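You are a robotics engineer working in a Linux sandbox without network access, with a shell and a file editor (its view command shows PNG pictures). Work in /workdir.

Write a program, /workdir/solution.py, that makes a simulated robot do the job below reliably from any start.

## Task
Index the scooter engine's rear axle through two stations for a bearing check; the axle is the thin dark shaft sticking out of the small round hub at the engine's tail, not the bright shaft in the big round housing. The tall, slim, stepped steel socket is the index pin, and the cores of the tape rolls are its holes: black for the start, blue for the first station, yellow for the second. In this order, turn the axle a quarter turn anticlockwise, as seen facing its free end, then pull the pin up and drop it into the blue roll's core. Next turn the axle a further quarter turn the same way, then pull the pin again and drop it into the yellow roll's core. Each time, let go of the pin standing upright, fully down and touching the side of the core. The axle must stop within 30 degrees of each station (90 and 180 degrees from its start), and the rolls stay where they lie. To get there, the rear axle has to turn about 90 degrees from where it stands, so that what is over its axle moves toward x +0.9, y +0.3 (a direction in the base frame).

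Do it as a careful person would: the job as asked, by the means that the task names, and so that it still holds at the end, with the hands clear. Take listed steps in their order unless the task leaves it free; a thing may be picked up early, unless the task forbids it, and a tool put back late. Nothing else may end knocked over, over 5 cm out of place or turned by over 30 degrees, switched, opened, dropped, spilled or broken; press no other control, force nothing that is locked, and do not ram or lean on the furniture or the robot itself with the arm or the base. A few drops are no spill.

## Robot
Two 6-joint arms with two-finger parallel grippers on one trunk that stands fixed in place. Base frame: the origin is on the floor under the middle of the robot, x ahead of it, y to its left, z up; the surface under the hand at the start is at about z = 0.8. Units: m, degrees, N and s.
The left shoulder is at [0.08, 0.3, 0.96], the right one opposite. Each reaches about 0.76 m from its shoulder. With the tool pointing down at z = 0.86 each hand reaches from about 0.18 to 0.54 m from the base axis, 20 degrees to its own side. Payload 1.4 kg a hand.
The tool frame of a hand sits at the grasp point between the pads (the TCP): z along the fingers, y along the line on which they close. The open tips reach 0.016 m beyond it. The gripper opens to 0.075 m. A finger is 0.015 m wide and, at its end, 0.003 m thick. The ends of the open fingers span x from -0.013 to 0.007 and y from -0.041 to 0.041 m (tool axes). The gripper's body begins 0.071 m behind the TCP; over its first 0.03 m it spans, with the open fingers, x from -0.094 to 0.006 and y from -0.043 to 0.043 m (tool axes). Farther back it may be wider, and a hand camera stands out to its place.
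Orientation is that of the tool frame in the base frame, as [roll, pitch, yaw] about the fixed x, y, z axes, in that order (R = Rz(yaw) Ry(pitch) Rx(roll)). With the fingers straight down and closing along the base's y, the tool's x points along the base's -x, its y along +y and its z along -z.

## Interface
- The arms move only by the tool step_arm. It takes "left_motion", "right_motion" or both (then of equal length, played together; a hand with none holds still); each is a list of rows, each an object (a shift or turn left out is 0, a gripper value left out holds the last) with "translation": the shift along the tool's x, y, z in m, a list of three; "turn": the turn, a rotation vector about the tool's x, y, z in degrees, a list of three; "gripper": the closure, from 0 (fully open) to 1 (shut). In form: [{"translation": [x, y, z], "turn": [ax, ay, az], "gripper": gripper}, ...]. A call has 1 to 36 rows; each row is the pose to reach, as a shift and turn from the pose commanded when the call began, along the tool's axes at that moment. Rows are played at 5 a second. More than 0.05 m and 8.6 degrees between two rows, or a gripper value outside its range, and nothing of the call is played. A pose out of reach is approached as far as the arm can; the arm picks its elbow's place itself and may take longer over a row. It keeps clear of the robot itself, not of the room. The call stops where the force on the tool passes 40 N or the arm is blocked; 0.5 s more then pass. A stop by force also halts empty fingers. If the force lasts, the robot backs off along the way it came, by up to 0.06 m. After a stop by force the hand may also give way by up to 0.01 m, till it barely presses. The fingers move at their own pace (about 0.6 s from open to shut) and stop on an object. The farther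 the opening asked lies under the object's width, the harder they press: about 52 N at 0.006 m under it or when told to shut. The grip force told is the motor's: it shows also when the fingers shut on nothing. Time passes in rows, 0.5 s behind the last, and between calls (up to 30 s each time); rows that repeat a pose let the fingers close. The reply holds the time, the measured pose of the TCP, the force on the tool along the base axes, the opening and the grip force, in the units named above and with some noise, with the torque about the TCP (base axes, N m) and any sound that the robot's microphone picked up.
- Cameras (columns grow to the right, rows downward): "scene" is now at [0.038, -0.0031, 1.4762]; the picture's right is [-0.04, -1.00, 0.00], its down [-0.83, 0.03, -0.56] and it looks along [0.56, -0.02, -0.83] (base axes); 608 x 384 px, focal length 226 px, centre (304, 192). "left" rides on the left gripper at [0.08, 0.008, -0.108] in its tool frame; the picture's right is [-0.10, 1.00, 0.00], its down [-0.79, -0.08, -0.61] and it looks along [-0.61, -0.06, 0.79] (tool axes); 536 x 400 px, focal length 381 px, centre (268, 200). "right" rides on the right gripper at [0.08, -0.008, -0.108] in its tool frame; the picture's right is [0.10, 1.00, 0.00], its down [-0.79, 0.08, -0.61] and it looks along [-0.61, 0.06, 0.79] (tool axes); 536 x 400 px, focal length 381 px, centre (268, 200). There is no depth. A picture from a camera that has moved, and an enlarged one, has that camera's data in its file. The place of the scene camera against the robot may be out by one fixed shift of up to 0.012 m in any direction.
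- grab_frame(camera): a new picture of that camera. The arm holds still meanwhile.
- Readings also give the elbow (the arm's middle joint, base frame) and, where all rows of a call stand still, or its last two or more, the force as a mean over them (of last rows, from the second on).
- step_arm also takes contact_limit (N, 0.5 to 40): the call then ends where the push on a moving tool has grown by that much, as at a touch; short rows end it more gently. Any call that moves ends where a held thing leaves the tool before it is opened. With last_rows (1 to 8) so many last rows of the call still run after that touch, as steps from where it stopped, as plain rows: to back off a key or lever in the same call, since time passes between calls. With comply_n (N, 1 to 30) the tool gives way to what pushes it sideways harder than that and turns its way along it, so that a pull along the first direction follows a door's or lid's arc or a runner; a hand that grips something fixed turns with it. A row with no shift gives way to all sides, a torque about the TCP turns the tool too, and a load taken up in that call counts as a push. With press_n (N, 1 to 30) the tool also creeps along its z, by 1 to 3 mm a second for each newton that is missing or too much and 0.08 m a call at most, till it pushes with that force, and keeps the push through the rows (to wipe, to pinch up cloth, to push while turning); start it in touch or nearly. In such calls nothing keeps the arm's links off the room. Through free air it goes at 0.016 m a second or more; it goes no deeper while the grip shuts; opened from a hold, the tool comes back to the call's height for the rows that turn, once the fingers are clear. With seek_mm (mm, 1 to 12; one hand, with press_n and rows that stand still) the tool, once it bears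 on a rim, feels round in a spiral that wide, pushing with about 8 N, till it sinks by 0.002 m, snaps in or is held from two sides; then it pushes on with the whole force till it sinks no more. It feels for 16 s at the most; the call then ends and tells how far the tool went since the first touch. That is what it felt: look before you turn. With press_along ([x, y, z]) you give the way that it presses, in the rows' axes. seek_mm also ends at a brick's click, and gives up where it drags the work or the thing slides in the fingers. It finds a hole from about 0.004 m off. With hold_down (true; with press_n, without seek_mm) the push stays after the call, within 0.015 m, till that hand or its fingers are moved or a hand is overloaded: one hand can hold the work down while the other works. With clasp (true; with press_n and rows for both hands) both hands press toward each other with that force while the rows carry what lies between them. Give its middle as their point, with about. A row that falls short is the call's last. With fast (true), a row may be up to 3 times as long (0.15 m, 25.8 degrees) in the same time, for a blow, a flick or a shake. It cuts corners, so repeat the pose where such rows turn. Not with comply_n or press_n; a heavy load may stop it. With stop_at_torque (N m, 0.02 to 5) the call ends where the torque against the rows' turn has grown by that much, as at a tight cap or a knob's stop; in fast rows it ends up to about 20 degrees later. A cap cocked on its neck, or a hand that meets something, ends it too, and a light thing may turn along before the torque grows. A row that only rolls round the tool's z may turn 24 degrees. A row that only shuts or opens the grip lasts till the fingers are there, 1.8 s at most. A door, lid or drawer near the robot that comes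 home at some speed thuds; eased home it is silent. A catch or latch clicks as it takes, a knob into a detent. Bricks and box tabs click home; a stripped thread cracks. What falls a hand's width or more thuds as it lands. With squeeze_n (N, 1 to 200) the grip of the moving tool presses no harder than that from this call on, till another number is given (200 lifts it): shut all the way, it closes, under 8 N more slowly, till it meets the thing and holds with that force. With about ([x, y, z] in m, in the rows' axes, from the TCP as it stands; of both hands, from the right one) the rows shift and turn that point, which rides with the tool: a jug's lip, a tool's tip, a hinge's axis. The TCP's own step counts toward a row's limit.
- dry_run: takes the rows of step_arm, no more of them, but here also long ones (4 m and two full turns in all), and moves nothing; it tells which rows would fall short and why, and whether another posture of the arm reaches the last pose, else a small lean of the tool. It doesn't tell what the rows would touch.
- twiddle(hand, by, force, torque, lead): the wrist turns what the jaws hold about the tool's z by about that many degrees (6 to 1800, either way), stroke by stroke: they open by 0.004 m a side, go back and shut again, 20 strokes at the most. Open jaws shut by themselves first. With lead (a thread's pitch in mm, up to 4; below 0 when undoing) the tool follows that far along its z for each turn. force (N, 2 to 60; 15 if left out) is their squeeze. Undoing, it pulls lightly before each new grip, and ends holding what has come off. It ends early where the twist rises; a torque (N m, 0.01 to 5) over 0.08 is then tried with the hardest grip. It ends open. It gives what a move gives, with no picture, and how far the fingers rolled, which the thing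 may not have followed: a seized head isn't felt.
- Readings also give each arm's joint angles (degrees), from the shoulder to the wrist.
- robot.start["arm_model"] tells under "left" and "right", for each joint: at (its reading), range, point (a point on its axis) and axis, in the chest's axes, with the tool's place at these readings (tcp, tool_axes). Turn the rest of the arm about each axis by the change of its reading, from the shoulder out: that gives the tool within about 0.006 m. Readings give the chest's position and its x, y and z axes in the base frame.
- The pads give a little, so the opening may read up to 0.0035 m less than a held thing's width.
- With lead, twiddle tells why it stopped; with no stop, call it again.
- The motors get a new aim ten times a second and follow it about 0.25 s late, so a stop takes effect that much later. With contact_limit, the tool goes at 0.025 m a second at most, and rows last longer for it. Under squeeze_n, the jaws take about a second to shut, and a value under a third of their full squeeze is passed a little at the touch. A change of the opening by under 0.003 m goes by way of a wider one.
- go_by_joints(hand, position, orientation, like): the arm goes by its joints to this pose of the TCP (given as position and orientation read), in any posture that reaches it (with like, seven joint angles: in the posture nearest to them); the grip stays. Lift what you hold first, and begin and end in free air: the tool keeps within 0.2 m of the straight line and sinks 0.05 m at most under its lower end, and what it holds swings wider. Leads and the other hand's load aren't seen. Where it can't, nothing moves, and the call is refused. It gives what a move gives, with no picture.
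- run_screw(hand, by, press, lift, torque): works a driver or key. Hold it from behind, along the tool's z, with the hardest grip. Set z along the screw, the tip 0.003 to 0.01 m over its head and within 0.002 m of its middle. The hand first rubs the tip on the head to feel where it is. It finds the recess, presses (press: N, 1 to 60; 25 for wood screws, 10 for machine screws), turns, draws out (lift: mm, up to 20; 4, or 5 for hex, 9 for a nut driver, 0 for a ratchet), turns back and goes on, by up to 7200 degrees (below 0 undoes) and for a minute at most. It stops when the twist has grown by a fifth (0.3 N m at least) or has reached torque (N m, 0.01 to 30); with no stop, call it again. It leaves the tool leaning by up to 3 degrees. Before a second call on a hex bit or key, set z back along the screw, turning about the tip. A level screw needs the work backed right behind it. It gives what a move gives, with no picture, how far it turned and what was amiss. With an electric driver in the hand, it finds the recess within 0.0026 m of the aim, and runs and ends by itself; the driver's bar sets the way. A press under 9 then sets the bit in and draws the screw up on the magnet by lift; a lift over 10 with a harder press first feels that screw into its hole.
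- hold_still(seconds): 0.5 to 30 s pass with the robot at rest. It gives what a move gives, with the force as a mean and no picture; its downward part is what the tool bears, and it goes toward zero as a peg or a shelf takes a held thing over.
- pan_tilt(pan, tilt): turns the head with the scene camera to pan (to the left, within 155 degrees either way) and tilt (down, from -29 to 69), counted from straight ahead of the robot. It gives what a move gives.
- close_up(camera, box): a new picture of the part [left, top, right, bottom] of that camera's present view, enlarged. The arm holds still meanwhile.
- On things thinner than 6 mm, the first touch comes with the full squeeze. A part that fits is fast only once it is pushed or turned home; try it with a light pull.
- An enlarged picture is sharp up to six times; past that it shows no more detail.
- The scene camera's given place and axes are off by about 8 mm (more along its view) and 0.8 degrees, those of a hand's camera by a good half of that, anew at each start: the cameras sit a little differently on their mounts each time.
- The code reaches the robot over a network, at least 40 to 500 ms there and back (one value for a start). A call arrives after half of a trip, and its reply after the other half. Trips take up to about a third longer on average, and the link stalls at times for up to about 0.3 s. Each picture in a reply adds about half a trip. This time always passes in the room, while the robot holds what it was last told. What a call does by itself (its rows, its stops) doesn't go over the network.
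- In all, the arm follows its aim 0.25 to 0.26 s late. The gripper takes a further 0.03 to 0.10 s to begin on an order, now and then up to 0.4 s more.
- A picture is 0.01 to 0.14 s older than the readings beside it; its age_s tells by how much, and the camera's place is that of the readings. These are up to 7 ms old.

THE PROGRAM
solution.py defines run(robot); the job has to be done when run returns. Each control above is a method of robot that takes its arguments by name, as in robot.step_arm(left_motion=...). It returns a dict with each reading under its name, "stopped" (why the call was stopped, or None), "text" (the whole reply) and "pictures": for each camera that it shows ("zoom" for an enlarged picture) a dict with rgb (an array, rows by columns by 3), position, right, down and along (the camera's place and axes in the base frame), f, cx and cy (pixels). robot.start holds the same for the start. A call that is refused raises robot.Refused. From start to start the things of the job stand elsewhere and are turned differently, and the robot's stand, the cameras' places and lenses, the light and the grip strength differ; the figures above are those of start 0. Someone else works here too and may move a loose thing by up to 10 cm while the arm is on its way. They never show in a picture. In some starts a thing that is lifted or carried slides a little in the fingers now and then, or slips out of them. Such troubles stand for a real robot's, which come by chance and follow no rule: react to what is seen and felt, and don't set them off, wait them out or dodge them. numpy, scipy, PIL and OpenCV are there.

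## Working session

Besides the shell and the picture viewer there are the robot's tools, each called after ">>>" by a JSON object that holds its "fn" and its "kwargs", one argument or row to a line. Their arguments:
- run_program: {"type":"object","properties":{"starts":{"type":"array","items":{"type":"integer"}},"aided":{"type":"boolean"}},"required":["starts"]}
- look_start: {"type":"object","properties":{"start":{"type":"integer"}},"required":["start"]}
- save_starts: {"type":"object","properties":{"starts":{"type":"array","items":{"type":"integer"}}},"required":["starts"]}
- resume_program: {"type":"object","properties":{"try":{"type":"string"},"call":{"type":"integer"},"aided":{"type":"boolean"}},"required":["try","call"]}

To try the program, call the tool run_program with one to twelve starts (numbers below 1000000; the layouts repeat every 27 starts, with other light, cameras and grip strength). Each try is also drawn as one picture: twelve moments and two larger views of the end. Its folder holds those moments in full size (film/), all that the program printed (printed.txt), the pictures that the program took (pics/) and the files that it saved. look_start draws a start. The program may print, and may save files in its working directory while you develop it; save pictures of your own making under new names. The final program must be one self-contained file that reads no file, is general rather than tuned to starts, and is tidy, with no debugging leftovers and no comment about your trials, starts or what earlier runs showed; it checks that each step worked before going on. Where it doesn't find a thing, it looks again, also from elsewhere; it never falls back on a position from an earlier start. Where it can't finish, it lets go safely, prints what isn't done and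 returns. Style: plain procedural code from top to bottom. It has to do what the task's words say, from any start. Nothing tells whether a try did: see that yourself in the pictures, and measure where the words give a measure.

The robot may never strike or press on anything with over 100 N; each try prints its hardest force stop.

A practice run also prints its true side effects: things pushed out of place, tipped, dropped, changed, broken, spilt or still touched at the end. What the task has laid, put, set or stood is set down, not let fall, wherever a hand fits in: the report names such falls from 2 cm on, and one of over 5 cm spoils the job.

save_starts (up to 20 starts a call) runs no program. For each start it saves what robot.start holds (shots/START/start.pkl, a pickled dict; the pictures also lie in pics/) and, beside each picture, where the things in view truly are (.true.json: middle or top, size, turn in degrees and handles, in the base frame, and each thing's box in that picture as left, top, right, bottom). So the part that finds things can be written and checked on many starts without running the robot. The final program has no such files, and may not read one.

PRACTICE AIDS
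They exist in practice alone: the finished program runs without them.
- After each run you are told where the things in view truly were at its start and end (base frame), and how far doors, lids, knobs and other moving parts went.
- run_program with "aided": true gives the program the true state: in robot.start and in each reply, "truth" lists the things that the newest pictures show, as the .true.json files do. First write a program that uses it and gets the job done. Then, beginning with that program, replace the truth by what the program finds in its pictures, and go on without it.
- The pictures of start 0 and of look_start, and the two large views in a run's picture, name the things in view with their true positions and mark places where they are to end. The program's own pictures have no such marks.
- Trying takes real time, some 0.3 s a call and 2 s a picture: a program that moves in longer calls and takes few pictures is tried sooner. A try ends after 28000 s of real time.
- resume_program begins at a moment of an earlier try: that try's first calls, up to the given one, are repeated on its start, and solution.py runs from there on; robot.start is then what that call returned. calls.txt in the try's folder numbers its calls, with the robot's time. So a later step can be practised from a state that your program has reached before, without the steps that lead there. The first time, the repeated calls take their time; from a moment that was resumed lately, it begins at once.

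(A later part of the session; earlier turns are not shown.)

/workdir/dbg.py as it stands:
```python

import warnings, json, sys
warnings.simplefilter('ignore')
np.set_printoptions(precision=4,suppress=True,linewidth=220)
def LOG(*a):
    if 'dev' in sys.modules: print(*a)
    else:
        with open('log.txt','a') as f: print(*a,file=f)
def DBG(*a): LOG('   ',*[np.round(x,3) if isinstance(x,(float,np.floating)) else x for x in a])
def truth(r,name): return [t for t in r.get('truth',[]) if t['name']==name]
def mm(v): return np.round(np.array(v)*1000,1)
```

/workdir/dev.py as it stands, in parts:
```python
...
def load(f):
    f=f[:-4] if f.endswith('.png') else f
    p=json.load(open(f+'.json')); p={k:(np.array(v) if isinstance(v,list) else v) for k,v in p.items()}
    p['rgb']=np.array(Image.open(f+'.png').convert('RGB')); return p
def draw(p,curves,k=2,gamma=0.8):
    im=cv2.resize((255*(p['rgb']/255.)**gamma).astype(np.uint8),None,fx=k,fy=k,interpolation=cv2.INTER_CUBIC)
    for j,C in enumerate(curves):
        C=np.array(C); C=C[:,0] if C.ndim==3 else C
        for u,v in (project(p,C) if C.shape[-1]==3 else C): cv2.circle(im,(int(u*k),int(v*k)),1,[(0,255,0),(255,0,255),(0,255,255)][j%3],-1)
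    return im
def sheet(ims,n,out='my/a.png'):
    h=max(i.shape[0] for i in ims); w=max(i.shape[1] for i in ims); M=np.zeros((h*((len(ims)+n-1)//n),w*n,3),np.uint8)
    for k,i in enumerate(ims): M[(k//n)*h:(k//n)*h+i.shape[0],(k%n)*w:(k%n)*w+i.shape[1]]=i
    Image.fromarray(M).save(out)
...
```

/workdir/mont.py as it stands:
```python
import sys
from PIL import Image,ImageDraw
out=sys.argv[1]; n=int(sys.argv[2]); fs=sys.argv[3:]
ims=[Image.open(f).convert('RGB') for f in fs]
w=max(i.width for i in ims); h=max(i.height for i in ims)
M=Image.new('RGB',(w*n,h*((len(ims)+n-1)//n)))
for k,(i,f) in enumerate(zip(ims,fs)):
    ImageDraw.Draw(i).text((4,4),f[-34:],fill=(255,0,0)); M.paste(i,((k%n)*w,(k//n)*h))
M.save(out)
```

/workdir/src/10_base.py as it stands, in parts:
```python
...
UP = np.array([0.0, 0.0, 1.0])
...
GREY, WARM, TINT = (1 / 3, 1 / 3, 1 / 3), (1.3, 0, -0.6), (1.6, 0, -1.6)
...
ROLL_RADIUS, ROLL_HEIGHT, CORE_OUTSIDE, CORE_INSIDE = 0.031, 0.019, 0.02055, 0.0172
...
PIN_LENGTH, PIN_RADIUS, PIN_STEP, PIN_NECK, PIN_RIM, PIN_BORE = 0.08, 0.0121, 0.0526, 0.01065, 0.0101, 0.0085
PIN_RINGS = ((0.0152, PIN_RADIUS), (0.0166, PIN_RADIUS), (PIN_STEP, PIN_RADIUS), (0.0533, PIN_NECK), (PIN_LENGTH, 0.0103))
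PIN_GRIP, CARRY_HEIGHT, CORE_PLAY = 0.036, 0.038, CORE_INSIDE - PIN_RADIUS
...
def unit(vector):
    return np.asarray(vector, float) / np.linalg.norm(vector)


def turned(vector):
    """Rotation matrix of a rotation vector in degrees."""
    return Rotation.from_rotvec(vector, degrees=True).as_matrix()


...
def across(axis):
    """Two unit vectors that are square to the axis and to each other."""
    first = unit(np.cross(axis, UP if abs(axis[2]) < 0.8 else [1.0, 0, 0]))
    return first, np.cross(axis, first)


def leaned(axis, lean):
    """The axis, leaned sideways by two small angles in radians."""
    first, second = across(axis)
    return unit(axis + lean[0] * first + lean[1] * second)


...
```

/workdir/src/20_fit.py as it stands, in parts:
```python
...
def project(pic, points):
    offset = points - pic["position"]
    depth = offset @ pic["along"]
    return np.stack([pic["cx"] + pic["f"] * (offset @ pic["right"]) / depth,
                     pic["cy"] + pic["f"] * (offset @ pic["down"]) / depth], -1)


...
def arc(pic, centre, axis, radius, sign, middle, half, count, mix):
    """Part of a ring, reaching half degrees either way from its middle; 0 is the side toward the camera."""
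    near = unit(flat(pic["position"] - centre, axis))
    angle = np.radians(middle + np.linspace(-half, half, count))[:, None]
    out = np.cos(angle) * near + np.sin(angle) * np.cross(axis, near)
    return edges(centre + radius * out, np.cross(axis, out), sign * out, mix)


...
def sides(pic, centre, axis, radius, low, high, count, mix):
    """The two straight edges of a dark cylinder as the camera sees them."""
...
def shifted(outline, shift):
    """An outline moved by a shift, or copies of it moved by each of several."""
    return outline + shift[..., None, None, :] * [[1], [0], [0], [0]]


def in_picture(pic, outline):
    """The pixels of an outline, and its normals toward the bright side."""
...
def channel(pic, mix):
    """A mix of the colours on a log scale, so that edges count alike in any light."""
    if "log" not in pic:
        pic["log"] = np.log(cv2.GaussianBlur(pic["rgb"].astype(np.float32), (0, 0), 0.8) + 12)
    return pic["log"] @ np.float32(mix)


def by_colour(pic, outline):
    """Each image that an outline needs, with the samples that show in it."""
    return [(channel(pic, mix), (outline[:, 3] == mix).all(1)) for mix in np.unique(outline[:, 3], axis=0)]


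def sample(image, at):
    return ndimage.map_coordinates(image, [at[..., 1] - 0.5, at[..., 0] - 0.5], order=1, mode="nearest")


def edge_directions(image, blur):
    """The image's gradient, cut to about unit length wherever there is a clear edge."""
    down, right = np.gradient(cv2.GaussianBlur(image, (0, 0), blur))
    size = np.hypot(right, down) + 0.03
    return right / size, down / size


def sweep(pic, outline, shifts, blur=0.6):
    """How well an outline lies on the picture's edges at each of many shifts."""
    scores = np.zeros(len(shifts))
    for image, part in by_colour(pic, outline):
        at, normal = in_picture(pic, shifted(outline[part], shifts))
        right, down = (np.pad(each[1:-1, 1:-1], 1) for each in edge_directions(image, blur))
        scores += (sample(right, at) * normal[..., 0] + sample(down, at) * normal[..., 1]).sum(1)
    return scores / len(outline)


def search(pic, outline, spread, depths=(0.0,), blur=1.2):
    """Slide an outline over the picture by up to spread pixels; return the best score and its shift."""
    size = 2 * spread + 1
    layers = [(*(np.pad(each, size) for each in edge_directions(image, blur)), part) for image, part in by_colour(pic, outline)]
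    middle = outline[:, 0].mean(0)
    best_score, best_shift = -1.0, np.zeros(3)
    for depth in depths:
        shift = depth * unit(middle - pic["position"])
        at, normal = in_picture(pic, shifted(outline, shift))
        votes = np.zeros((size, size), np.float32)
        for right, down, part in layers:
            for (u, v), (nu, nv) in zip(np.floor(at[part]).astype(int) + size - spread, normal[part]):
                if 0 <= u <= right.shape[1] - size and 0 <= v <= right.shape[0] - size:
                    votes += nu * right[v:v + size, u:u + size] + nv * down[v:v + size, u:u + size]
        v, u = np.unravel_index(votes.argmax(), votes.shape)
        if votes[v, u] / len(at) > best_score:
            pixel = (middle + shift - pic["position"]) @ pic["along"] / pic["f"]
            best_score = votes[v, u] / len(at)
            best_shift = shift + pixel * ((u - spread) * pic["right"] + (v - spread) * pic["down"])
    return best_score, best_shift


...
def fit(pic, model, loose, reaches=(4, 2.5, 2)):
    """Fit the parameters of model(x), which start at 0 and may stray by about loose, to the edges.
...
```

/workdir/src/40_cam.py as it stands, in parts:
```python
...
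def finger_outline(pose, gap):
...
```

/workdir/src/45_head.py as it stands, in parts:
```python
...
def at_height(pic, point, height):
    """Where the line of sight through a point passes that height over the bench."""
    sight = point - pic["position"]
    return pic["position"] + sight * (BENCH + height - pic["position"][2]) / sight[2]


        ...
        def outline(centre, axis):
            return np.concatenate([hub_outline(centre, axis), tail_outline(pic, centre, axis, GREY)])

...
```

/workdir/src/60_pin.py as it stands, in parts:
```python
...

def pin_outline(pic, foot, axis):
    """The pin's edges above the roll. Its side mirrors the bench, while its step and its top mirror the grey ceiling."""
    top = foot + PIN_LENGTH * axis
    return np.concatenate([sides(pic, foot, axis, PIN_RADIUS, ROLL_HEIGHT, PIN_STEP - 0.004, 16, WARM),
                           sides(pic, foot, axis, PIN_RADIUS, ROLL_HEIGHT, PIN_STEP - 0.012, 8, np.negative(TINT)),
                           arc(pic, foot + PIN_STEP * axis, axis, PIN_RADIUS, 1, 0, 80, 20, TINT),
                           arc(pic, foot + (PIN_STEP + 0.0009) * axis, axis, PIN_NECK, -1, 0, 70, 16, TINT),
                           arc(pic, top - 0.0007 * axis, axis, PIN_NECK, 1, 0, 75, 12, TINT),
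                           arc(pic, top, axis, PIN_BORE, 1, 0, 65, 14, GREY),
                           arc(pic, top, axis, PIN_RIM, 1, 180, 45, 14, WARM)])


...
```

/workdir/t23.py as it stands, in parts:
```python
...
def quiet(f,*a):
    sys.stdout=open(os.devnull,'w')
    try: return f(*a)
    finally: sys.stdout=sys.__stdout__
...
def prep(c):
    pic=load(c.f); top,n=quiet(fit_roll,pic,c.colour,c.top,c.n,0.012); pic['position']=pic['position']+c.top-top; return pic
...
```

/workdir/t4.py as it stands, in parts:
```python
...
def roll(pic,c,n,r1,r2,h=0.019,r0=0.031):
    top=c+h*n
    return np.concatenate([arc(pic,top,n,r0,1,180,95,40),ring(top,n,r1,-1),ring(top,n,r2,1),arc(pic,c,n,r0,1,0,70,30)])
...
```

View /workdir/my/a.png

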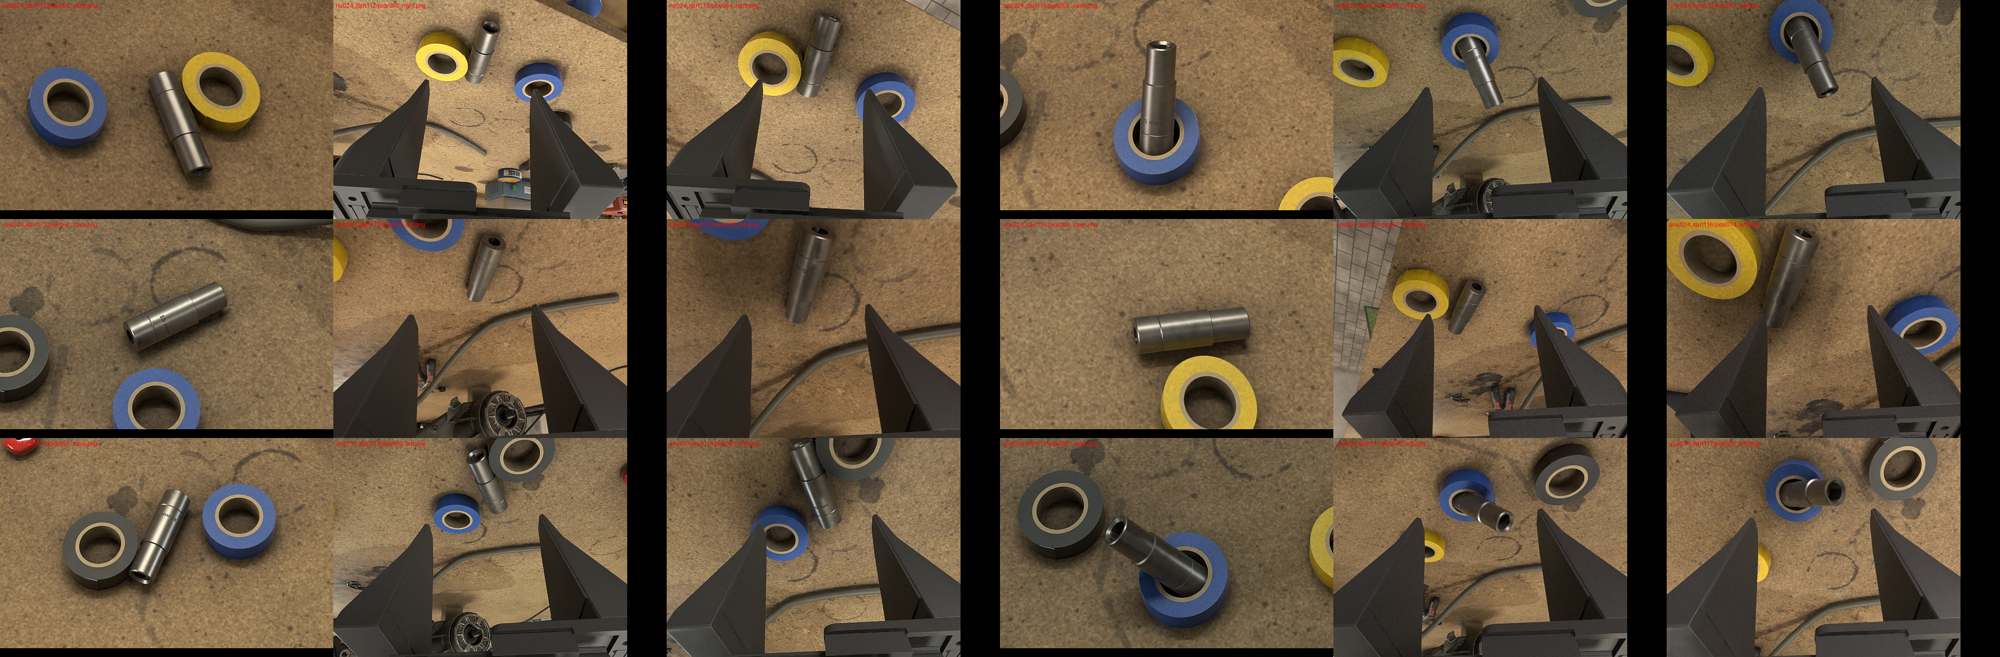

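```bash
cd /workdir && grep -vE "nudge|spot" runs/024_start116/log.txt | head -24 | cut -c1-170; ls runs/024_start116/pics/*.png | xargs -n1 basename | tr '\n' ' '
```

```text
    calib right None [ 1.7  6.3 -2.3] 0.75
    calib right 0 [ 1.5  4.9 -1.9] 1.0
    roll black 0.659 0.801 [401.5 122.3 831.5] [-3.1 -3.8] tape [-0.8  -0.71 -0.54] black
    roll black 0.649 0.765 [396.3 121.8 829.2] [-2.7 -3.7] tape [-0.64 -0.56 -0.36] black
    pin standing_outline 0.485 0.662 [397.3 123.  810.2] [-2.7 -3.7]
stands   t 30.4 FOOT [ 0.1 -0.1  0. ] lean [0. 0.] rim 0.1
    roll black 0.638 0.743 [393.4 120.2 830.1] [-2.6 -4. ] tape [-0.48 -0.4  -0.33] black
    pin standing_outline 0.539 0.662 [394.5 121.8 811.2] [-2.6 -4. ]
stands   t 33.5 FOOT [ 0.4  0.  -0. ] lean [-0.  0.] rim 0.4
    roll black 0.636 0.75 [393.3 121.2 829.9] [-2.5 -4. ] tape [-0.66 -0.56 -0.45] black
    pin standing_outline 0.525 0.635 [394.3 122.8 811. ] [-2.5 -4. ]
stands   t 34.8 FOOT [ 0.3  0.  -0. ] lean [-0. -0.] rim 0.3
closed   t 38.1 None ANG 0.0 off [ 5.7 -1.1  5. ] [ 0.2  1.3 -0. ] F [-2.9, -2.8, 0.3] gap 0.023 58.2 [0.397, 0.099, 0.841] 1 [[0.435, -0.093], [0.28, -0.102], [0.4, 0.1]
    roll black 0.593 0.699 [393.1 120.9 830.9] [-2.6 -4. ] tape [-0.74 -0.71 -0.51] black
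    slide 0.328 1.2
    pin pin_outline 0.273 0.468 [390.5 122.  851.5] [-2.2 -4.1]
held     t 40.7 FOOT [ 0.9  3.  39.5] lean [ 0.17 -0.3 ] rim 3.1 hold [10.3  0.  46.3] [-19.2   0. ]
carried  t 42.7 None ANG 0.0 off [ 7.1  1.7 10. ] [-0.2  2.1 -0.2] F [3.8, 3.3, -1.7] gap 0.023 57.8 [0.397, 0.07, 0.878] 1 [[0.435, -0.093], [0.28, -0.102], [0.398, 0.09
    slide 0.35 0.0
carried  t 44.2 None ANG 0.0 off [8.  0.7 8.8] [ 0.2  1.8 -0. ] F [4.8, 5.7, -1.0] gap 0.023 58.1 [0.399, 0.041, 0.88] 0 [[0.435, -0.093], [0.28, -0.102], [0.398, 0.098]]
    slide 0.329 0.0
carried  t 45.7 None ANG 0.0 off [7.2 1.  8.9] [ 0.   1.5 -0. ] F [7.1, 6.7, -0.4] gap 0.023 58.2 [0.403, 0.016, 0.881] 1 [[0.435, -0.093], [0.28, -0.102], [0.398, 0.098]
    slide 0.269 0.0
carried  t 47.2 None ANG 0.0 off [6.6 1.3 8.3] [ 0.1  1.8 -0.2] F [4.8, 5.0, -0.3] gap 0.023 57.8 [0.406, -0.012, 0.882] 1 [[0.435, -0.093], [0.28, -0.102], [0.398, 0.098
000_left.png 000_right.png 000_scene.png 005_scene.png 006_zoom.png 007_scene.png 008_zoom.png 009_scene.png 010_zoom.png 013_right.png 017_right.png 019_zoom.png 023_zoom.png 025_zoom.png 030_zoom.png 032_zoom.png 034_zoom.png 037_zoom.png 039_zoom.png 041_zoom.png 043_zoom.png 046_zoom.png 047_right.png 067_scene.png 068_zoom.png 071_left.png 072_zoom.png 074_left.png 075_zoom.png 
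```

```bash
cd /workdir && python mont.py my/a.png 3 runs/024_start116/pics/0{25,30,32,37,43}_zoom.png runs/024_start116/pics/047_right.png
```

```text
(no output)
```

View /workdir/my/a.png

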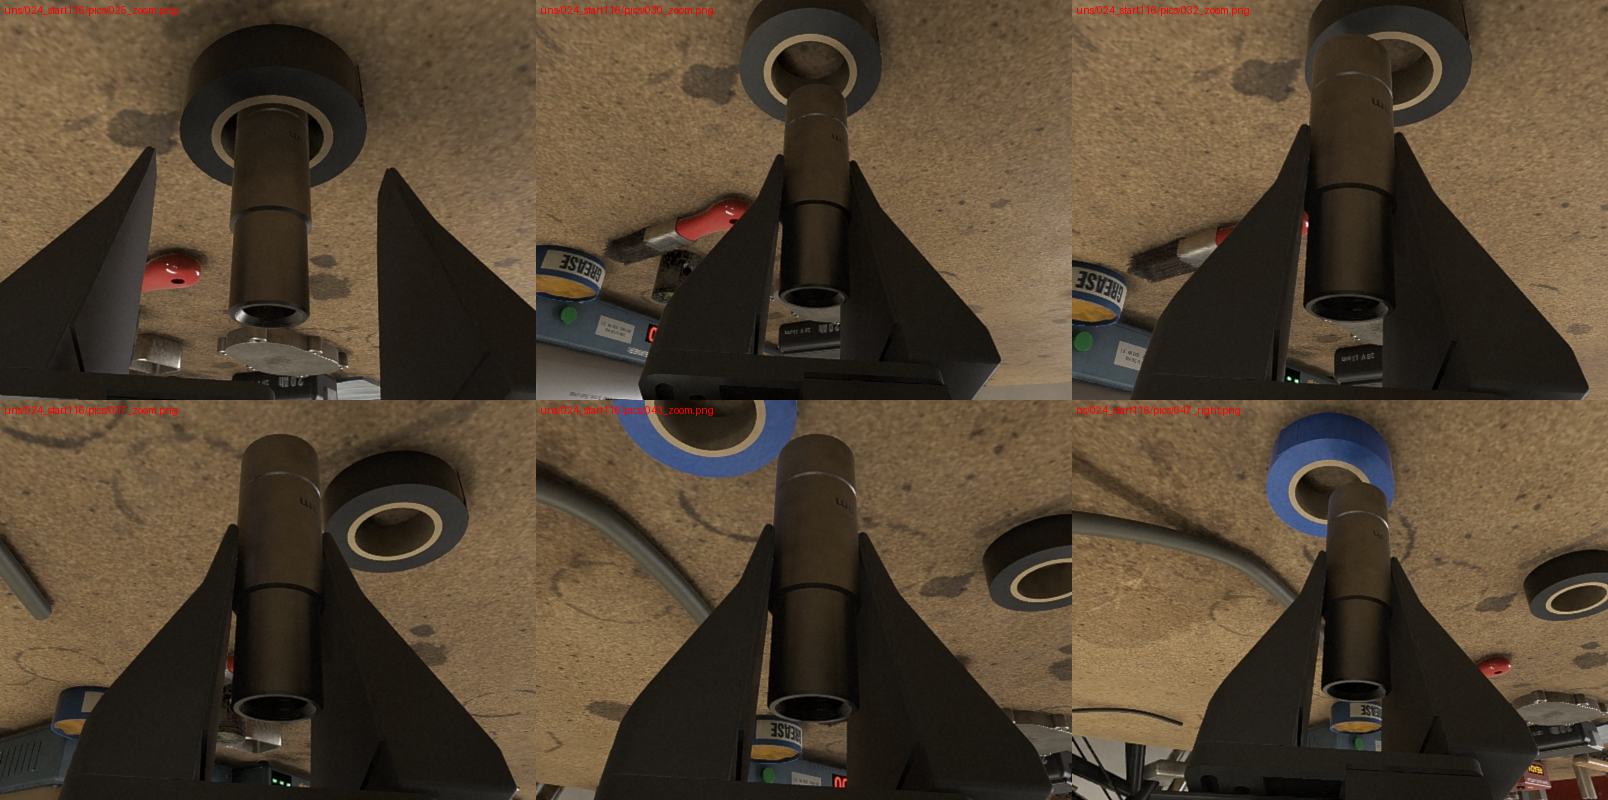

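```bash
cd /workdir && cat > t30.py <<'EOF'
from t25 import *
c=SimpleNamespace(f='runs/024_start116/pics/030_zoom.png',colour='black',top=np.array([393.1,120.9,830.9])/1000,n=unit(np.r_[np.radians([-2.6,-4]),1]),foot=np.array([390.5,122,851.5])/1000,axis=unit(np.r_[np.radians([-2.2,-4.1]),1]))
pic=prep(c)
A=[arc(pic,c.foot+h*c.axis,c.axis,r,1,0,60,14,GREY) for h,r in PIN_RINGS]+[arc(pic,c.foot+PIN_LENGTH*c.axis,c.axis,r,1,m,60,14,GREY) for r,m in ((PIN_BORE,0),(PIN_RIM-0.0003,180))]
a=np.arange(-0.003,0.0031,0.0005)
for O in A: print(sweep(pic,O,a[:,None]*c.axis).round(2))
u,v=project(pic,c.foot+0.045*c.axis).astype(int)
im=draw(pic,A+[sides(pic,c.foot,c.axis,PIN_RADIUS,0,0.05,20,GREY),finger_outline((c.foot,np.eye(3)),0.02)[:0]][:1],4,0.5); sheet([im[4*(v-120):4*(v+140),4*(u-80):4*(u+80)]],1)
EOF
python t30.py
```

```text
[-0.29 -0.48 -0.48 -0.27  0.28  0.6   0.62  0.45  0.19  0.05  0.03  0.03  0.01]
[-0.33  0.16  0.57  0.64  0.5   0.23  0.06  0.03  0.03  0.02 -0.01  0.    0.07]
[-0.1  -0.16 -0.18  0.16  0.68  0.73  0.57 -0.35 -0.63 -0.61 -0.31 -0.17 -0.15]
[ 0.54  0.75  0.65 -0.02 -0.71 -0.74 -0.58 -0.21 -0.14 -0.17 -0.18 -0.15 -0.18]
[-0.13 -0.11 -0.02  0.08  0.32 -0.06 -0.85 -0.3   0.55  0.52  0.12  0.07  0.05]
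[-0.04 -0.03  0.14  0.09 -0.47 -0.66  0.75  0.82  0.42  0.08  0.08  0.14  0.03]
[ 0.35  0.23 -0.1  -0.19  0.49  0.84  0.85  0.69  0.21 -0.04 -0.08 -0.13 -0.24]
```

View /workdir/my/a.png

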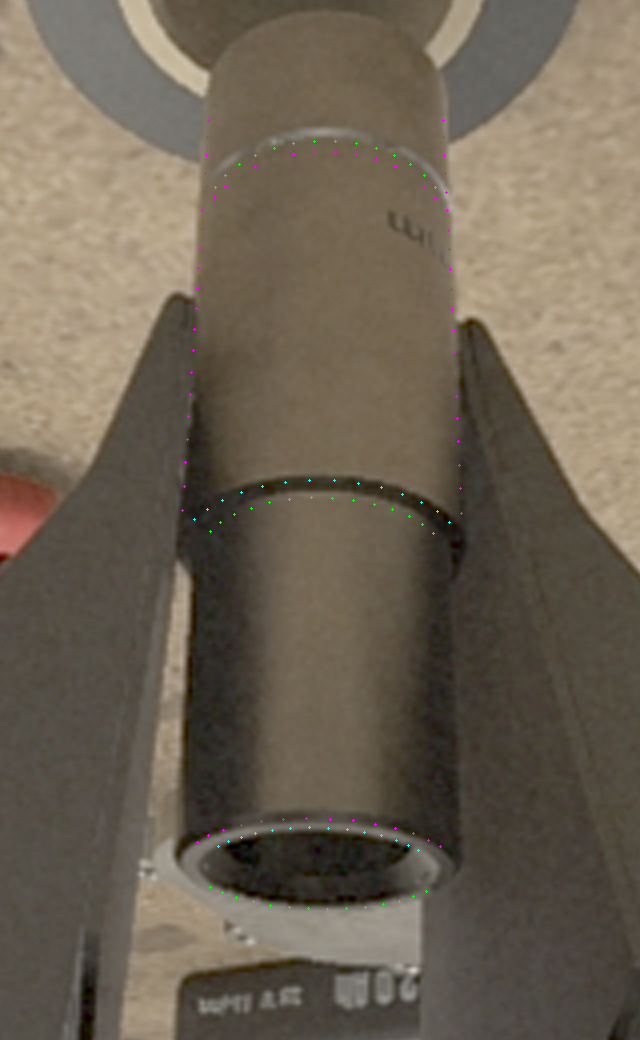

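```bash
cd /workdir && python - <<'EOF'
s=open('src/60_pin.py').read()
a=s.index('def pin_outline')
s=s[:a]+'''def grid(first, first_steps, second, second_steps):
    """All shifts by so many steps along one way and so many along another."""
    return np.stack(np.meshgrid(first_steps, second_steps), -1).reshape(-1, 2) @ [first, second]


def standing_outline(pic, foot, axis):
    """The pin's edges above the roll. Its side mirrors the bench, while its step and its top mirror the grey ceiling."""
    top = foot + PIN_LENGTH * axis
    return np.concatenate([sides(pic, foot, axis, PIN_RADIUS, ROLL_HEIGHT, PIN_STEP - 0.004, 16, WARM),
                           sides(pic, foot, axis, PIN_RADIUS, ROLL_HEIGHT, PIN_STEP - 0.012, 8, np.negative(TINT)),
                           sides(pic, foot, axis, PIN_NECK, PIN_STEP + 0.004, PIN_LENGTH - 0.003, 12, WARM),
                           arc(pic, foot + PIN_STEP * axis, axis, PIN_RADIUS, 1, 0, 80, 20, TINT),
                           arc(pic, foot + (PIN_STEP + 0.0009) * axis, axis, PIN_NECK, -1, 0, 70, 16, TINT),
                           arc(pic, top - 0.0007 * axis, axis, PIN_NECK, 1, 0, 75, 12, TINT),
                           arc(pic, top, axis, PIN_BORE, 1, 0, 65, 14, GREY),
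                           arc(pic, top, axis, PIN_RIM, 1, 180, 45, 14, WARM)])


def fit_standing(pic, foot, axis):
    """The foot of a pin that stands about here, on the plane through this foot; None if not seen."""
    ways, steps = np.array(across(axis)), np.arange(-0.0064, 0.0065, 0.0004)
    shifts = grid(ways[0], steps, ways[1], steps)
    foot = foot + shifts[sweep(pic, standing_outline(pic, foot, axis), shifts, 1.5).argmax()]
    x, quality = fit(pic, lambda x: standing_outline(pic, foot + x @ ways, axis), [0.001, 0.001])
    DBG('pin standing', 0, quality, mm(foot + x @ ways), np.degrees(axis[:2]).round(1))
    return foot + x @ ways if quality > 0.36 else None


def ring_scores(pic, foot, axis, shifts):
    """How well the rings round the pin show at each of these shifts. They are bright or dark, as the light falls."""
    return sum(np.abs(sweep(pic, arc(pic, foot + height * axis, axis, radius, 1, 0, 60, 14, GREY), shifts)) for height, radius in PIN_RINGS)


def fit_held(pic, foot, axis):
    """The foot of a held pin that may have slid along its axis."""
    top = foot + PIN_LENGTH * axis
    shifts = grid(axis, np.arange(-0.045, 0.01, 0.0003), unit(np.cross(axis, pic["position"] - foot)), np.arange(-0.002, 0.0021, 0.0004))
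    scores = ring_scores(pic, foot, axis, shifts)
    for part in (arc(pic, top, axis, PIN_BORE, 1, 0, 60, 14, GREY), arc(pic, top, axis, PIN_RIM - 0.0003, 1, 180, 60, 14, GREY),
                 sides(pic, foot, axis, PIN_RADIUS, 0.002, PIN_GRIP, 14, WARM)):
        scores += sweep(pic, part, shifts)
    DBG('pin held', scores.max() / 8, mm(shifts[scores.argmax()] @ axis), mm(foot + shifts[scores.argmax()]), np.degrees(axis[:2]).round(1))
    return foot + shifts[scores.argmax()]


def pin_silhouette(pic, foot, axis):
    """The rim of the pin against the bench, which is brighter or warmer in colour."""
    parts = []
    for mix in (WARM, TINT):
        parts += [sides(pic, foot, axis, PIN_RADIUS, 0.002, PIN_STEP - 0.002, 10, mix),
                  sides(pic, foot, axis, PIN_NECK, PIN_STEP + 0.003, PIN_LENGTH - 0.002, 6, mix)]
        for end, outward, radius in ((foot, -axis, PIN_RADIUS), (foot + PIN_LENGTH * axis, axis, PIN_NECK)):
            parts.append(arc(pic, end, axis, radius - 0.0005, 1, 180 * ((pic["position"] - end) @ outward > 0), 65, 8, mix))
            parts[-1][:, 2] += outward
    return np.concatenate(parts)
'''
open('src/60_pin.py','w').write(s)
EOF
cat > t31.py <<'EOF'
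from t25 import *
allc=[SimpleNamespace(**d) for d in pickle.load(open('my/cases23.pkl','rb'))]
H=[];S=[]
rng=np.random.default_rng(0)
for c in allc:
    a=unit(np.cross(c.axis,c.pic['position']-c.foot))
    if c.kind=='standing_outline':
        if rng.random()<0.5: continue
        f=quiet(fit_standing,c.pic,c.top-ROLL_HEIGHT*c.n,c.n); S.append(np.linalg.norm(f-c.foot) if f is not None else 1)
    else:
        f=quiet(fit_held,c.pic,c.foot+rng.uniform(0,0.03)*c.axis+rng.uniform(-0.0015,0.0015)*a,c.axis); H.append(((f-c.foot)@c.axis,(f-c.foot)@a))
H=np.array(H)*1000; S=np.array(S)*1000
print(len(H),np.percentile(H[:,0],[0,1,2,10,50,90,99,100]).round(2),np.percentile(H[:,1],[0,1,10,50,90,99,100]).round(2)); print(len(S),np.percentile(S,[50,90,99,100]).round(2))
EOF
time python t31.py
```

```text
179 [-16.25  -3.68  -0.52  -0.34  -0.03   0.27   0.57   0.69] [-1.37 -1.04 -0.51 -0.11  0.18  0.4   0.89]
77 [0.08 0.12 0.2  0.23]
real	0m41.314s
user	0m39.697s
sys	0m1.772s
```

```bash
cd /workdir && python - <<'EOF'
def sub(f,a,b):
    s=open(f).read(); assert s.count(a)==1,(f,a); open(f,'w').write(s.replace(a,b))
sub('src/20_fit.py','''def by_colour(pic, outline):
    """Each image that an outline needs, with the samples that show in it."""
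    return [(channel(pic, mix), (outline[:, 3] == mix).all(1)) for mix in np.unique(outline[:, 3], axis=0)]
''','''def by_colour(outline):
    """Each mix of colours that an outline needs, with the samples that show in it."""
    return [(tuple(mix), (outline[:, 3] == mix).all(1)) for mix in np.unique(outline[:, 3], axis=0)]
''')
sub('src/20_fit.py','''def edge_directions(image, blur):
    """The image's gradient, cut to about unit length wherever there is a clear edge."""
    down, right = np.gradient(cv2.GaussianBlur(image, (0, 0), blur))
    size = np.hypot(right, down) + 0.03
    return right / size, down / size
''','''def edge_directions(pic, mix, blur):
    """The gradient to the right and down, cut to about unit length at clear edges and to nothing at the border."""
    if (mix, blur) not in pic:
        down, right = np.gradient(cv2.GaussianBlur(channel(pic, mix), (0, 0), blur))
        size = np.hypot(right, down) + 0.03
        pic[mix, blur] = [np.pad((each / size)[1:-1, 1:-1], 1) for each in (right, down)]
    return pic[mix, blur]
''')
sub('src/20_fit.py','''    for image, part in by_colour(pic, outline):
        at, normal = in_picture(pic, shifted(outline[part], shifts))
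        right, down = (np.pad(each[1:-1, 1:-1], 1) for each in edge_directions(image, blur))
''','''    for mix, part in by_colour(outline):
        at, normal = in_picture(pic, shifted(outline[part], shifts))
        right, down = edge_directions(pic, mix, blur)
''')
sub('src/20_fit.py','''edge_directions(image, blur)), part) for image, part in by_colour(pic, outline)]''','''edge_directions(pic, mix, blur)), part) for mix, part in by_colour(outline)]''')
sub('src/20_fit.py','''    for image, part in by_colour(pic, outline):
        profile[part] = sample(image, at''','''    for mix, part in by_colour(outline):
        profile[part] = sample(channel(pic, mix), at''')
open('src/60_pin.py','a').write('''

def fit_fallen(pic, foot, axis):
    """Fit the whole pose of a pin that lies about so. Returns how well it shows, its foot and its axis."""
    middle = foot + PIN_LENGTH / 2 * axis

    def pose(x):
        return middle + x[:3] - PIN_LENGTH / 2 * leaned(axis, x[3:]), leaned(axis, x[3:])

    x, quality = fit(pic, lambda x: pin_silhouette(pic, *pose(x)), [0.01] * 3 + [0.15] * 2, (6, 4, 2.5, 2))
    foot, axis = pose(x)
    still = np.zeros((1, 3))
    rings = ring_scores(pic, foot, axis, np.arange(-0.001, 0.0011, 0.0003)[:, None] * axis).max() / len(PIN_RINGS)
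    return sweep(pic, pin_silhouette(pic, foot, axis), still, 1.0)[0], rings, quality, foot, axis


def find_pin(pic, place, spread):
    """Search a picture for the pin, however it stands or lies, within spread of a place."""
    guesses = []
    for rise in (-20, 0, 20, 48, 70, 90):
        for azimuth in np.linspace(0, 360, int(60 * np.cos(np.radians(rise))) + 1, endpoint=False):
            axis = turned(azimuth * UP) @ turned([0, -rise, 0])[:, 0]
            middle = at_height(pic, place, PIN_LENGTH / 2 * abs(axis[2]) + PIN_RADIUS * np.linalg.norm(axis[:2]))
            pixels = pic["f"] / np.linalg.norm(middle - pic["position"])
            score, shift = search(pic, pin_silhouette(pic, middle - PIN_LENGTH / 2 * axis, axis), int(spread * pixels), blur=2.5)
            guesses.append((score, middle + shift - PIN_LENGTH / 2 * axis, axis))
    guesses.sort(key=lambda guess: -guess[0])
    return [(g[0],) + fit_fallen(pic, *g[1:]) for g in guesses[:12]]
''')
EOF
cat > t32.py <<'EOF'
from t25 import *
import ast
ims=[]
for s in (112,113,114,115,116,117):
    L=open(f'runs/024_start{s}/log.txt').read().split('\n'); T=ast.literal_eval([l for l in L if l.startswith('TRUE')][0][5:]); c=np.array(T['centre'])
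    fs=sorted(glob.glob(f'runs/024_start{s}/pics/*.png'))[-5:]
    for k in (0,1,2):
        pic=load(fs[k]); t=time.time(); R=find_pin(pic,c,0.04); t=time.time()-t
        R.sort(key=lambda r:-(r[1]+0.5*r[2]))
        print(s,k,T['tilt'],round(t,1),' | '.join(f'{r[0]:.2f} {r[1]:.2f} {r[2]:.2f} {r[3]:.2f} el{np.degrees(np.arcsin(r[5][2])):.0f} az{np.degrees(np.arctan2(r[5][1],r[5][0])):.0f}' for r in [R[0]]+[r for r in R if r[5]@R[0][5]<0.95][:2]),mm(R[0][4]+0.04*R[0][5]-c))
        f,a=R[0][4:]; u,v=project(pic,f+0.04*a).astype(int); im=draw(pic,[pin_silhouette(pic,f,a),arc(pic,f+0.016*a,a,PIN_RADIUS,1,0,60,10,GREY)],2,0.6); im=np.pad(im,((400,400),(400,400),(0,0))); w=int(2*0.06*pic['f']/np.linalg.norm(f-pic['position']))
        ims.append(cv2.resize(im[400+2*v-w:400+2*v+w,400+2*u-w:400+2*u+w],(300,300),interpolation=cv2.INTER_AREA))
sheet(ims,6)
EOF
python t32.py
```

```text
112 0 90 8.7 0.40 0.36 0.64 0.52 el0 az-173 | 0.37 0.44 0.24 0.53 el46 az163 | 0.42 0.44 0.12 0.54 el1 az8 [-14.2  -9.4  -2.2]
112 1 90 7.6 0.64 0.77 0.34 0.64 el43 az-162 | 0.48 0.60 0.25 0.66 el-10 az-178 | 0.49 0.54 0.21 0.58 el3 az3 [  6.4 -35.8  20.2]
112 2 90 13.0 0.38 0.54 0.37 0.66 el-6 az-177 | 0.47 0.48 0.26 0.48 el-15 az11 | 0.39 0.43 0.31 0.40 el47 az174 [ 12.7   7.6 -16.8]
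113 0 90 11.0 0.32 0.37 0.19 0.39 el-10 az109 | 0.26 0.36 0.15 0.41 el12 az121 | 0.27 0.31 0.21 0.39 el72 az163 [ 9.3 -8.3 -2.3]
113 1 90 7.2 0.44 0.53 0.27 0.53 el1 az-62 | 0.40 0.44 0.26 0.49 el70 az-144 | 0.37 0.40 0.25 0.43 el70 az-138 [ 3.1 -2.5 -2.6]
113 2 90 11.3 0.38 0.52 0.22 0.52 el6 az-64 | 0.35 0.38 0.19 0.33 el70 az-156 | 0.32 0.37 0.20 0.36 el17 az124 [ 7.  -5.4 -8.6]
114 0 90 9.1 0.33 0.48 0.22 0.59 el-2 az159 | 0.39 0.41 0.28 0.47 el43 az175 | 0.30 0.36 0.23 0.41 el1 az-21 [ 21.    8.5 -24.7]
114 1 90 8.5 0.45 0.56 0.27 0.70 el2 az161 | 0.47 0.48 0.35 0.34 el48 az133 | 0.51 0.51 0.25 0.50 el42 az154 [  9.1   2.9 -12.3]
114 2 90 13.2 0.43 0.48 0.50 0.69 el-1 az161 | 0.46 0.57 0.13 0.19 el46 az134 | 0.50 0.44 0.23 0.32 el44 az160 [ 3.9  5.8 -8.6]
115 0 42 10.0 0.43 0.48 0.15 0.42 el74 az-165 | 0.35 0.39 0.16 0.36 el53 az176 | 0.36 0.39 0.10 0.43 el51 az-159 [ 16.2  -8.1 -76. ]
115 1 42 8.2 0.47 0.53 0.19 0.45 el54 az133 | 0.54 0.54 0.14 0.42 el13 az152 | 0.53 0.50 0.19 0.32 el18 az148 [ 39.6 -24.2  -4.7]Traceback (most recent call last):
  File "/workdir/t32.py", line 8, in <module>
    pic=load(fs[k]); t=time.time(); R=find_pin(pic,c,0.04); t=time.time()-t
                                      ~~~~~~~~^^^^^^^^^^^^
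  File "<string>", line 847, in find_pin
  File "<string>", line 829, in fit_fallen
  File "<string>", line 239, in fit
    return func(*args, **kwargs)
    result = trf(vector_fun.fun, vector_fun.jac, x0, f0, J0, lb, ub, ftol, xtol,
                 gtol, max_nfev, x_scale, loss_function, tr_solver,
                 tr_options.copy(), verbose, callback=callback_wrapped)
    return trf_no_bounds(
        fun, jac, x0, f0, J0, ftol, xtol, gtol, max_nfev, x_scale,
        loss_function, tr_solver, tr_options, verbose, callback=callback)
    U, s, V = svd(J_h, full_matrices=False)
              ~~~^^^^^^^^^^^^^^^^^^^^^^^^^^
    return f(*arrays, *other_args, **kwargs)
    a1 = _asarray_validated(a, check_finite=check_finite)
    a = toarray(a)
    raise ValueError(
        "array must not contain infs or NaNs")
ValueError: array must not contain infs or NaNs
```

View /workdir/my/a.png

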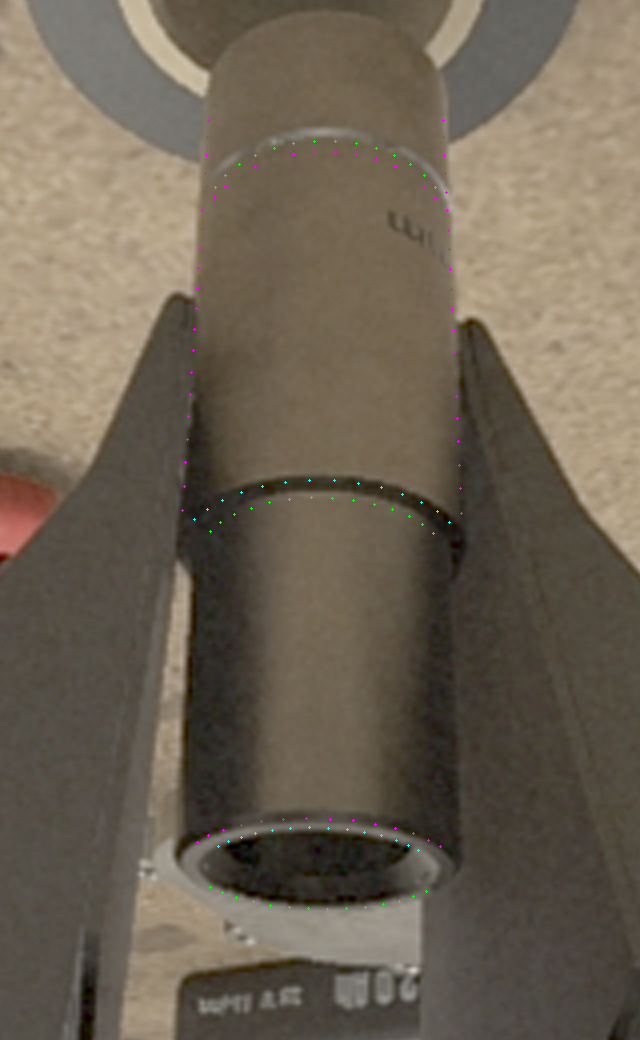

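```bash
cd /workdir && cat > t33.py <<'EOF'
from t25 import *
import ast
ims=[[],[],[]]
for s in (112,113,114,115,116,117):
    L=open(f'runs/024_start{s}/log.txt').read().split('\n'); T=ast.literal_eval([l for l in L if l.startswith('TRUE')][0][5:]); c=np.array(T['centre'])
    fs=sorted(glob.glob(f'runs/024_start{s}/pics/*.png'))[-5:]
    for j,k in enumerate((0,2,4)):
        pic=load(fs[k]); u,v=project(pic,c).astype(int); im=np.pad(draw(pic,[],2,0.7),((500,500),(500,500),(0,0))); w=int(2*0.058*pic['f']/np.linalg.norm(c-pic['position']))
        ims[j].append(cv2.resize(im[500+2*v-w:500+2*v+w,500+2*u-w:500+2*u+w],(330,330),interpolation=cv2.INTER_AREA))
sheet(sum(ims,[]),6)
EOF
python t33.py
```

```text
Traceback (most recent call last):
  File "/workdir/t33.py", line 9, in <module>
    ims[j].append(cv2.resize(im[500+2*v-w:500+2*v+w,500+2*u-w:500+2*u+w],(330,330),interpolation=cv2.INTER_AREA))
                  ~~~~~~~~~~^^^^^^^^^^^^^^^^^^^^^^^^^^^^^^^^^^^^^^^^^^^^^^^^^^^^^^^^^^^^^^^^^^^^^^^^^^^^^^^^^^^^
cv2.error: OpenCV(4.12.0) /io/opencv/modules/imgproc/src/resize.cpp:4208: error: (-215:Assertion failed) !ssize.empty() in function 'resize'
```

View /workdir/my/a.png

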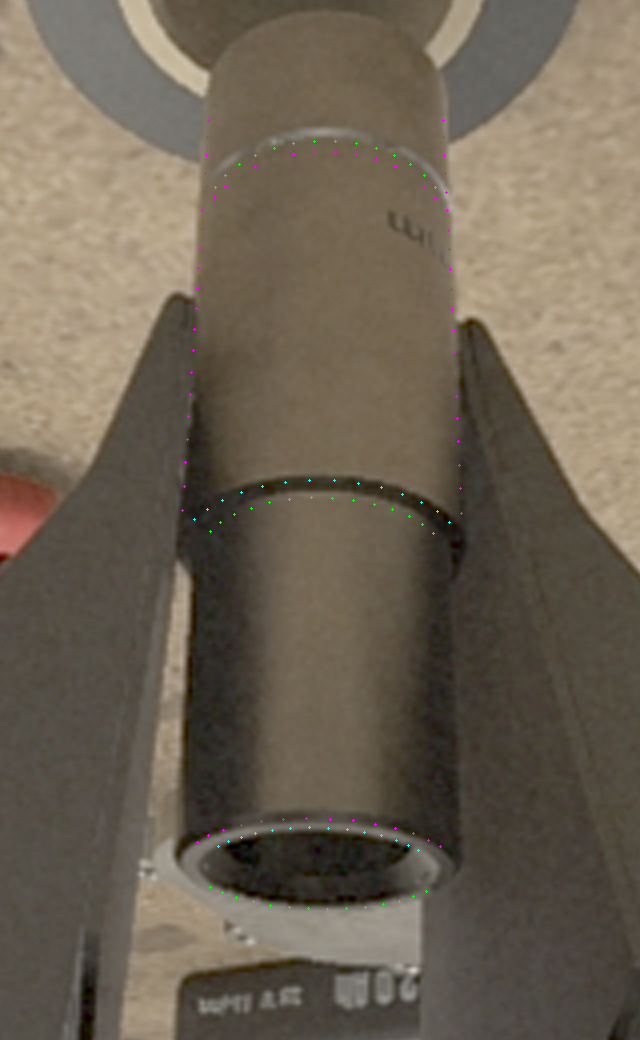

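```bash
cd /workdir && cat >> dev.py <<'EOF'
def crop(pic,c,curves=(),r=0.058,size=330,gamma=0.7):
    u,v=project(pic,c)*2; w=2*r*pic['f']/np.linalg.norm(c-pic['position']); k=size/(2*w)
    return cv2.warpAffine(draw(pic,list(curves),2,gamma),np.float32([[k,0,k*(w-u)],[0,k,k*(w-v)]]),(size,size),flags=cv2.INTER_AREA)
EOF
cat > t33.py <<'EOF'
from t25 import *
import ast
ims=[[],[],[]]
for s in (112,113,114,115,116,117):
    L=open(f'runs/024_start{s}/log.txt').read().split('\n'); T=ast.literal_eval([l for l in L if l.startswith('TRUE')][0][5:]); c=np.array(T['centre'])
    fs=sorted(glob.glob(f'runs/024_start{s}/pics/*.png'))[-5:]
    for j,k in enumerate((0,2,4)): ims[j].append(crop(load(fs[k]),c))
sheet(sum(ims,[]),6)
EOF
python t33.py && echo ok
```

```text
ok
```

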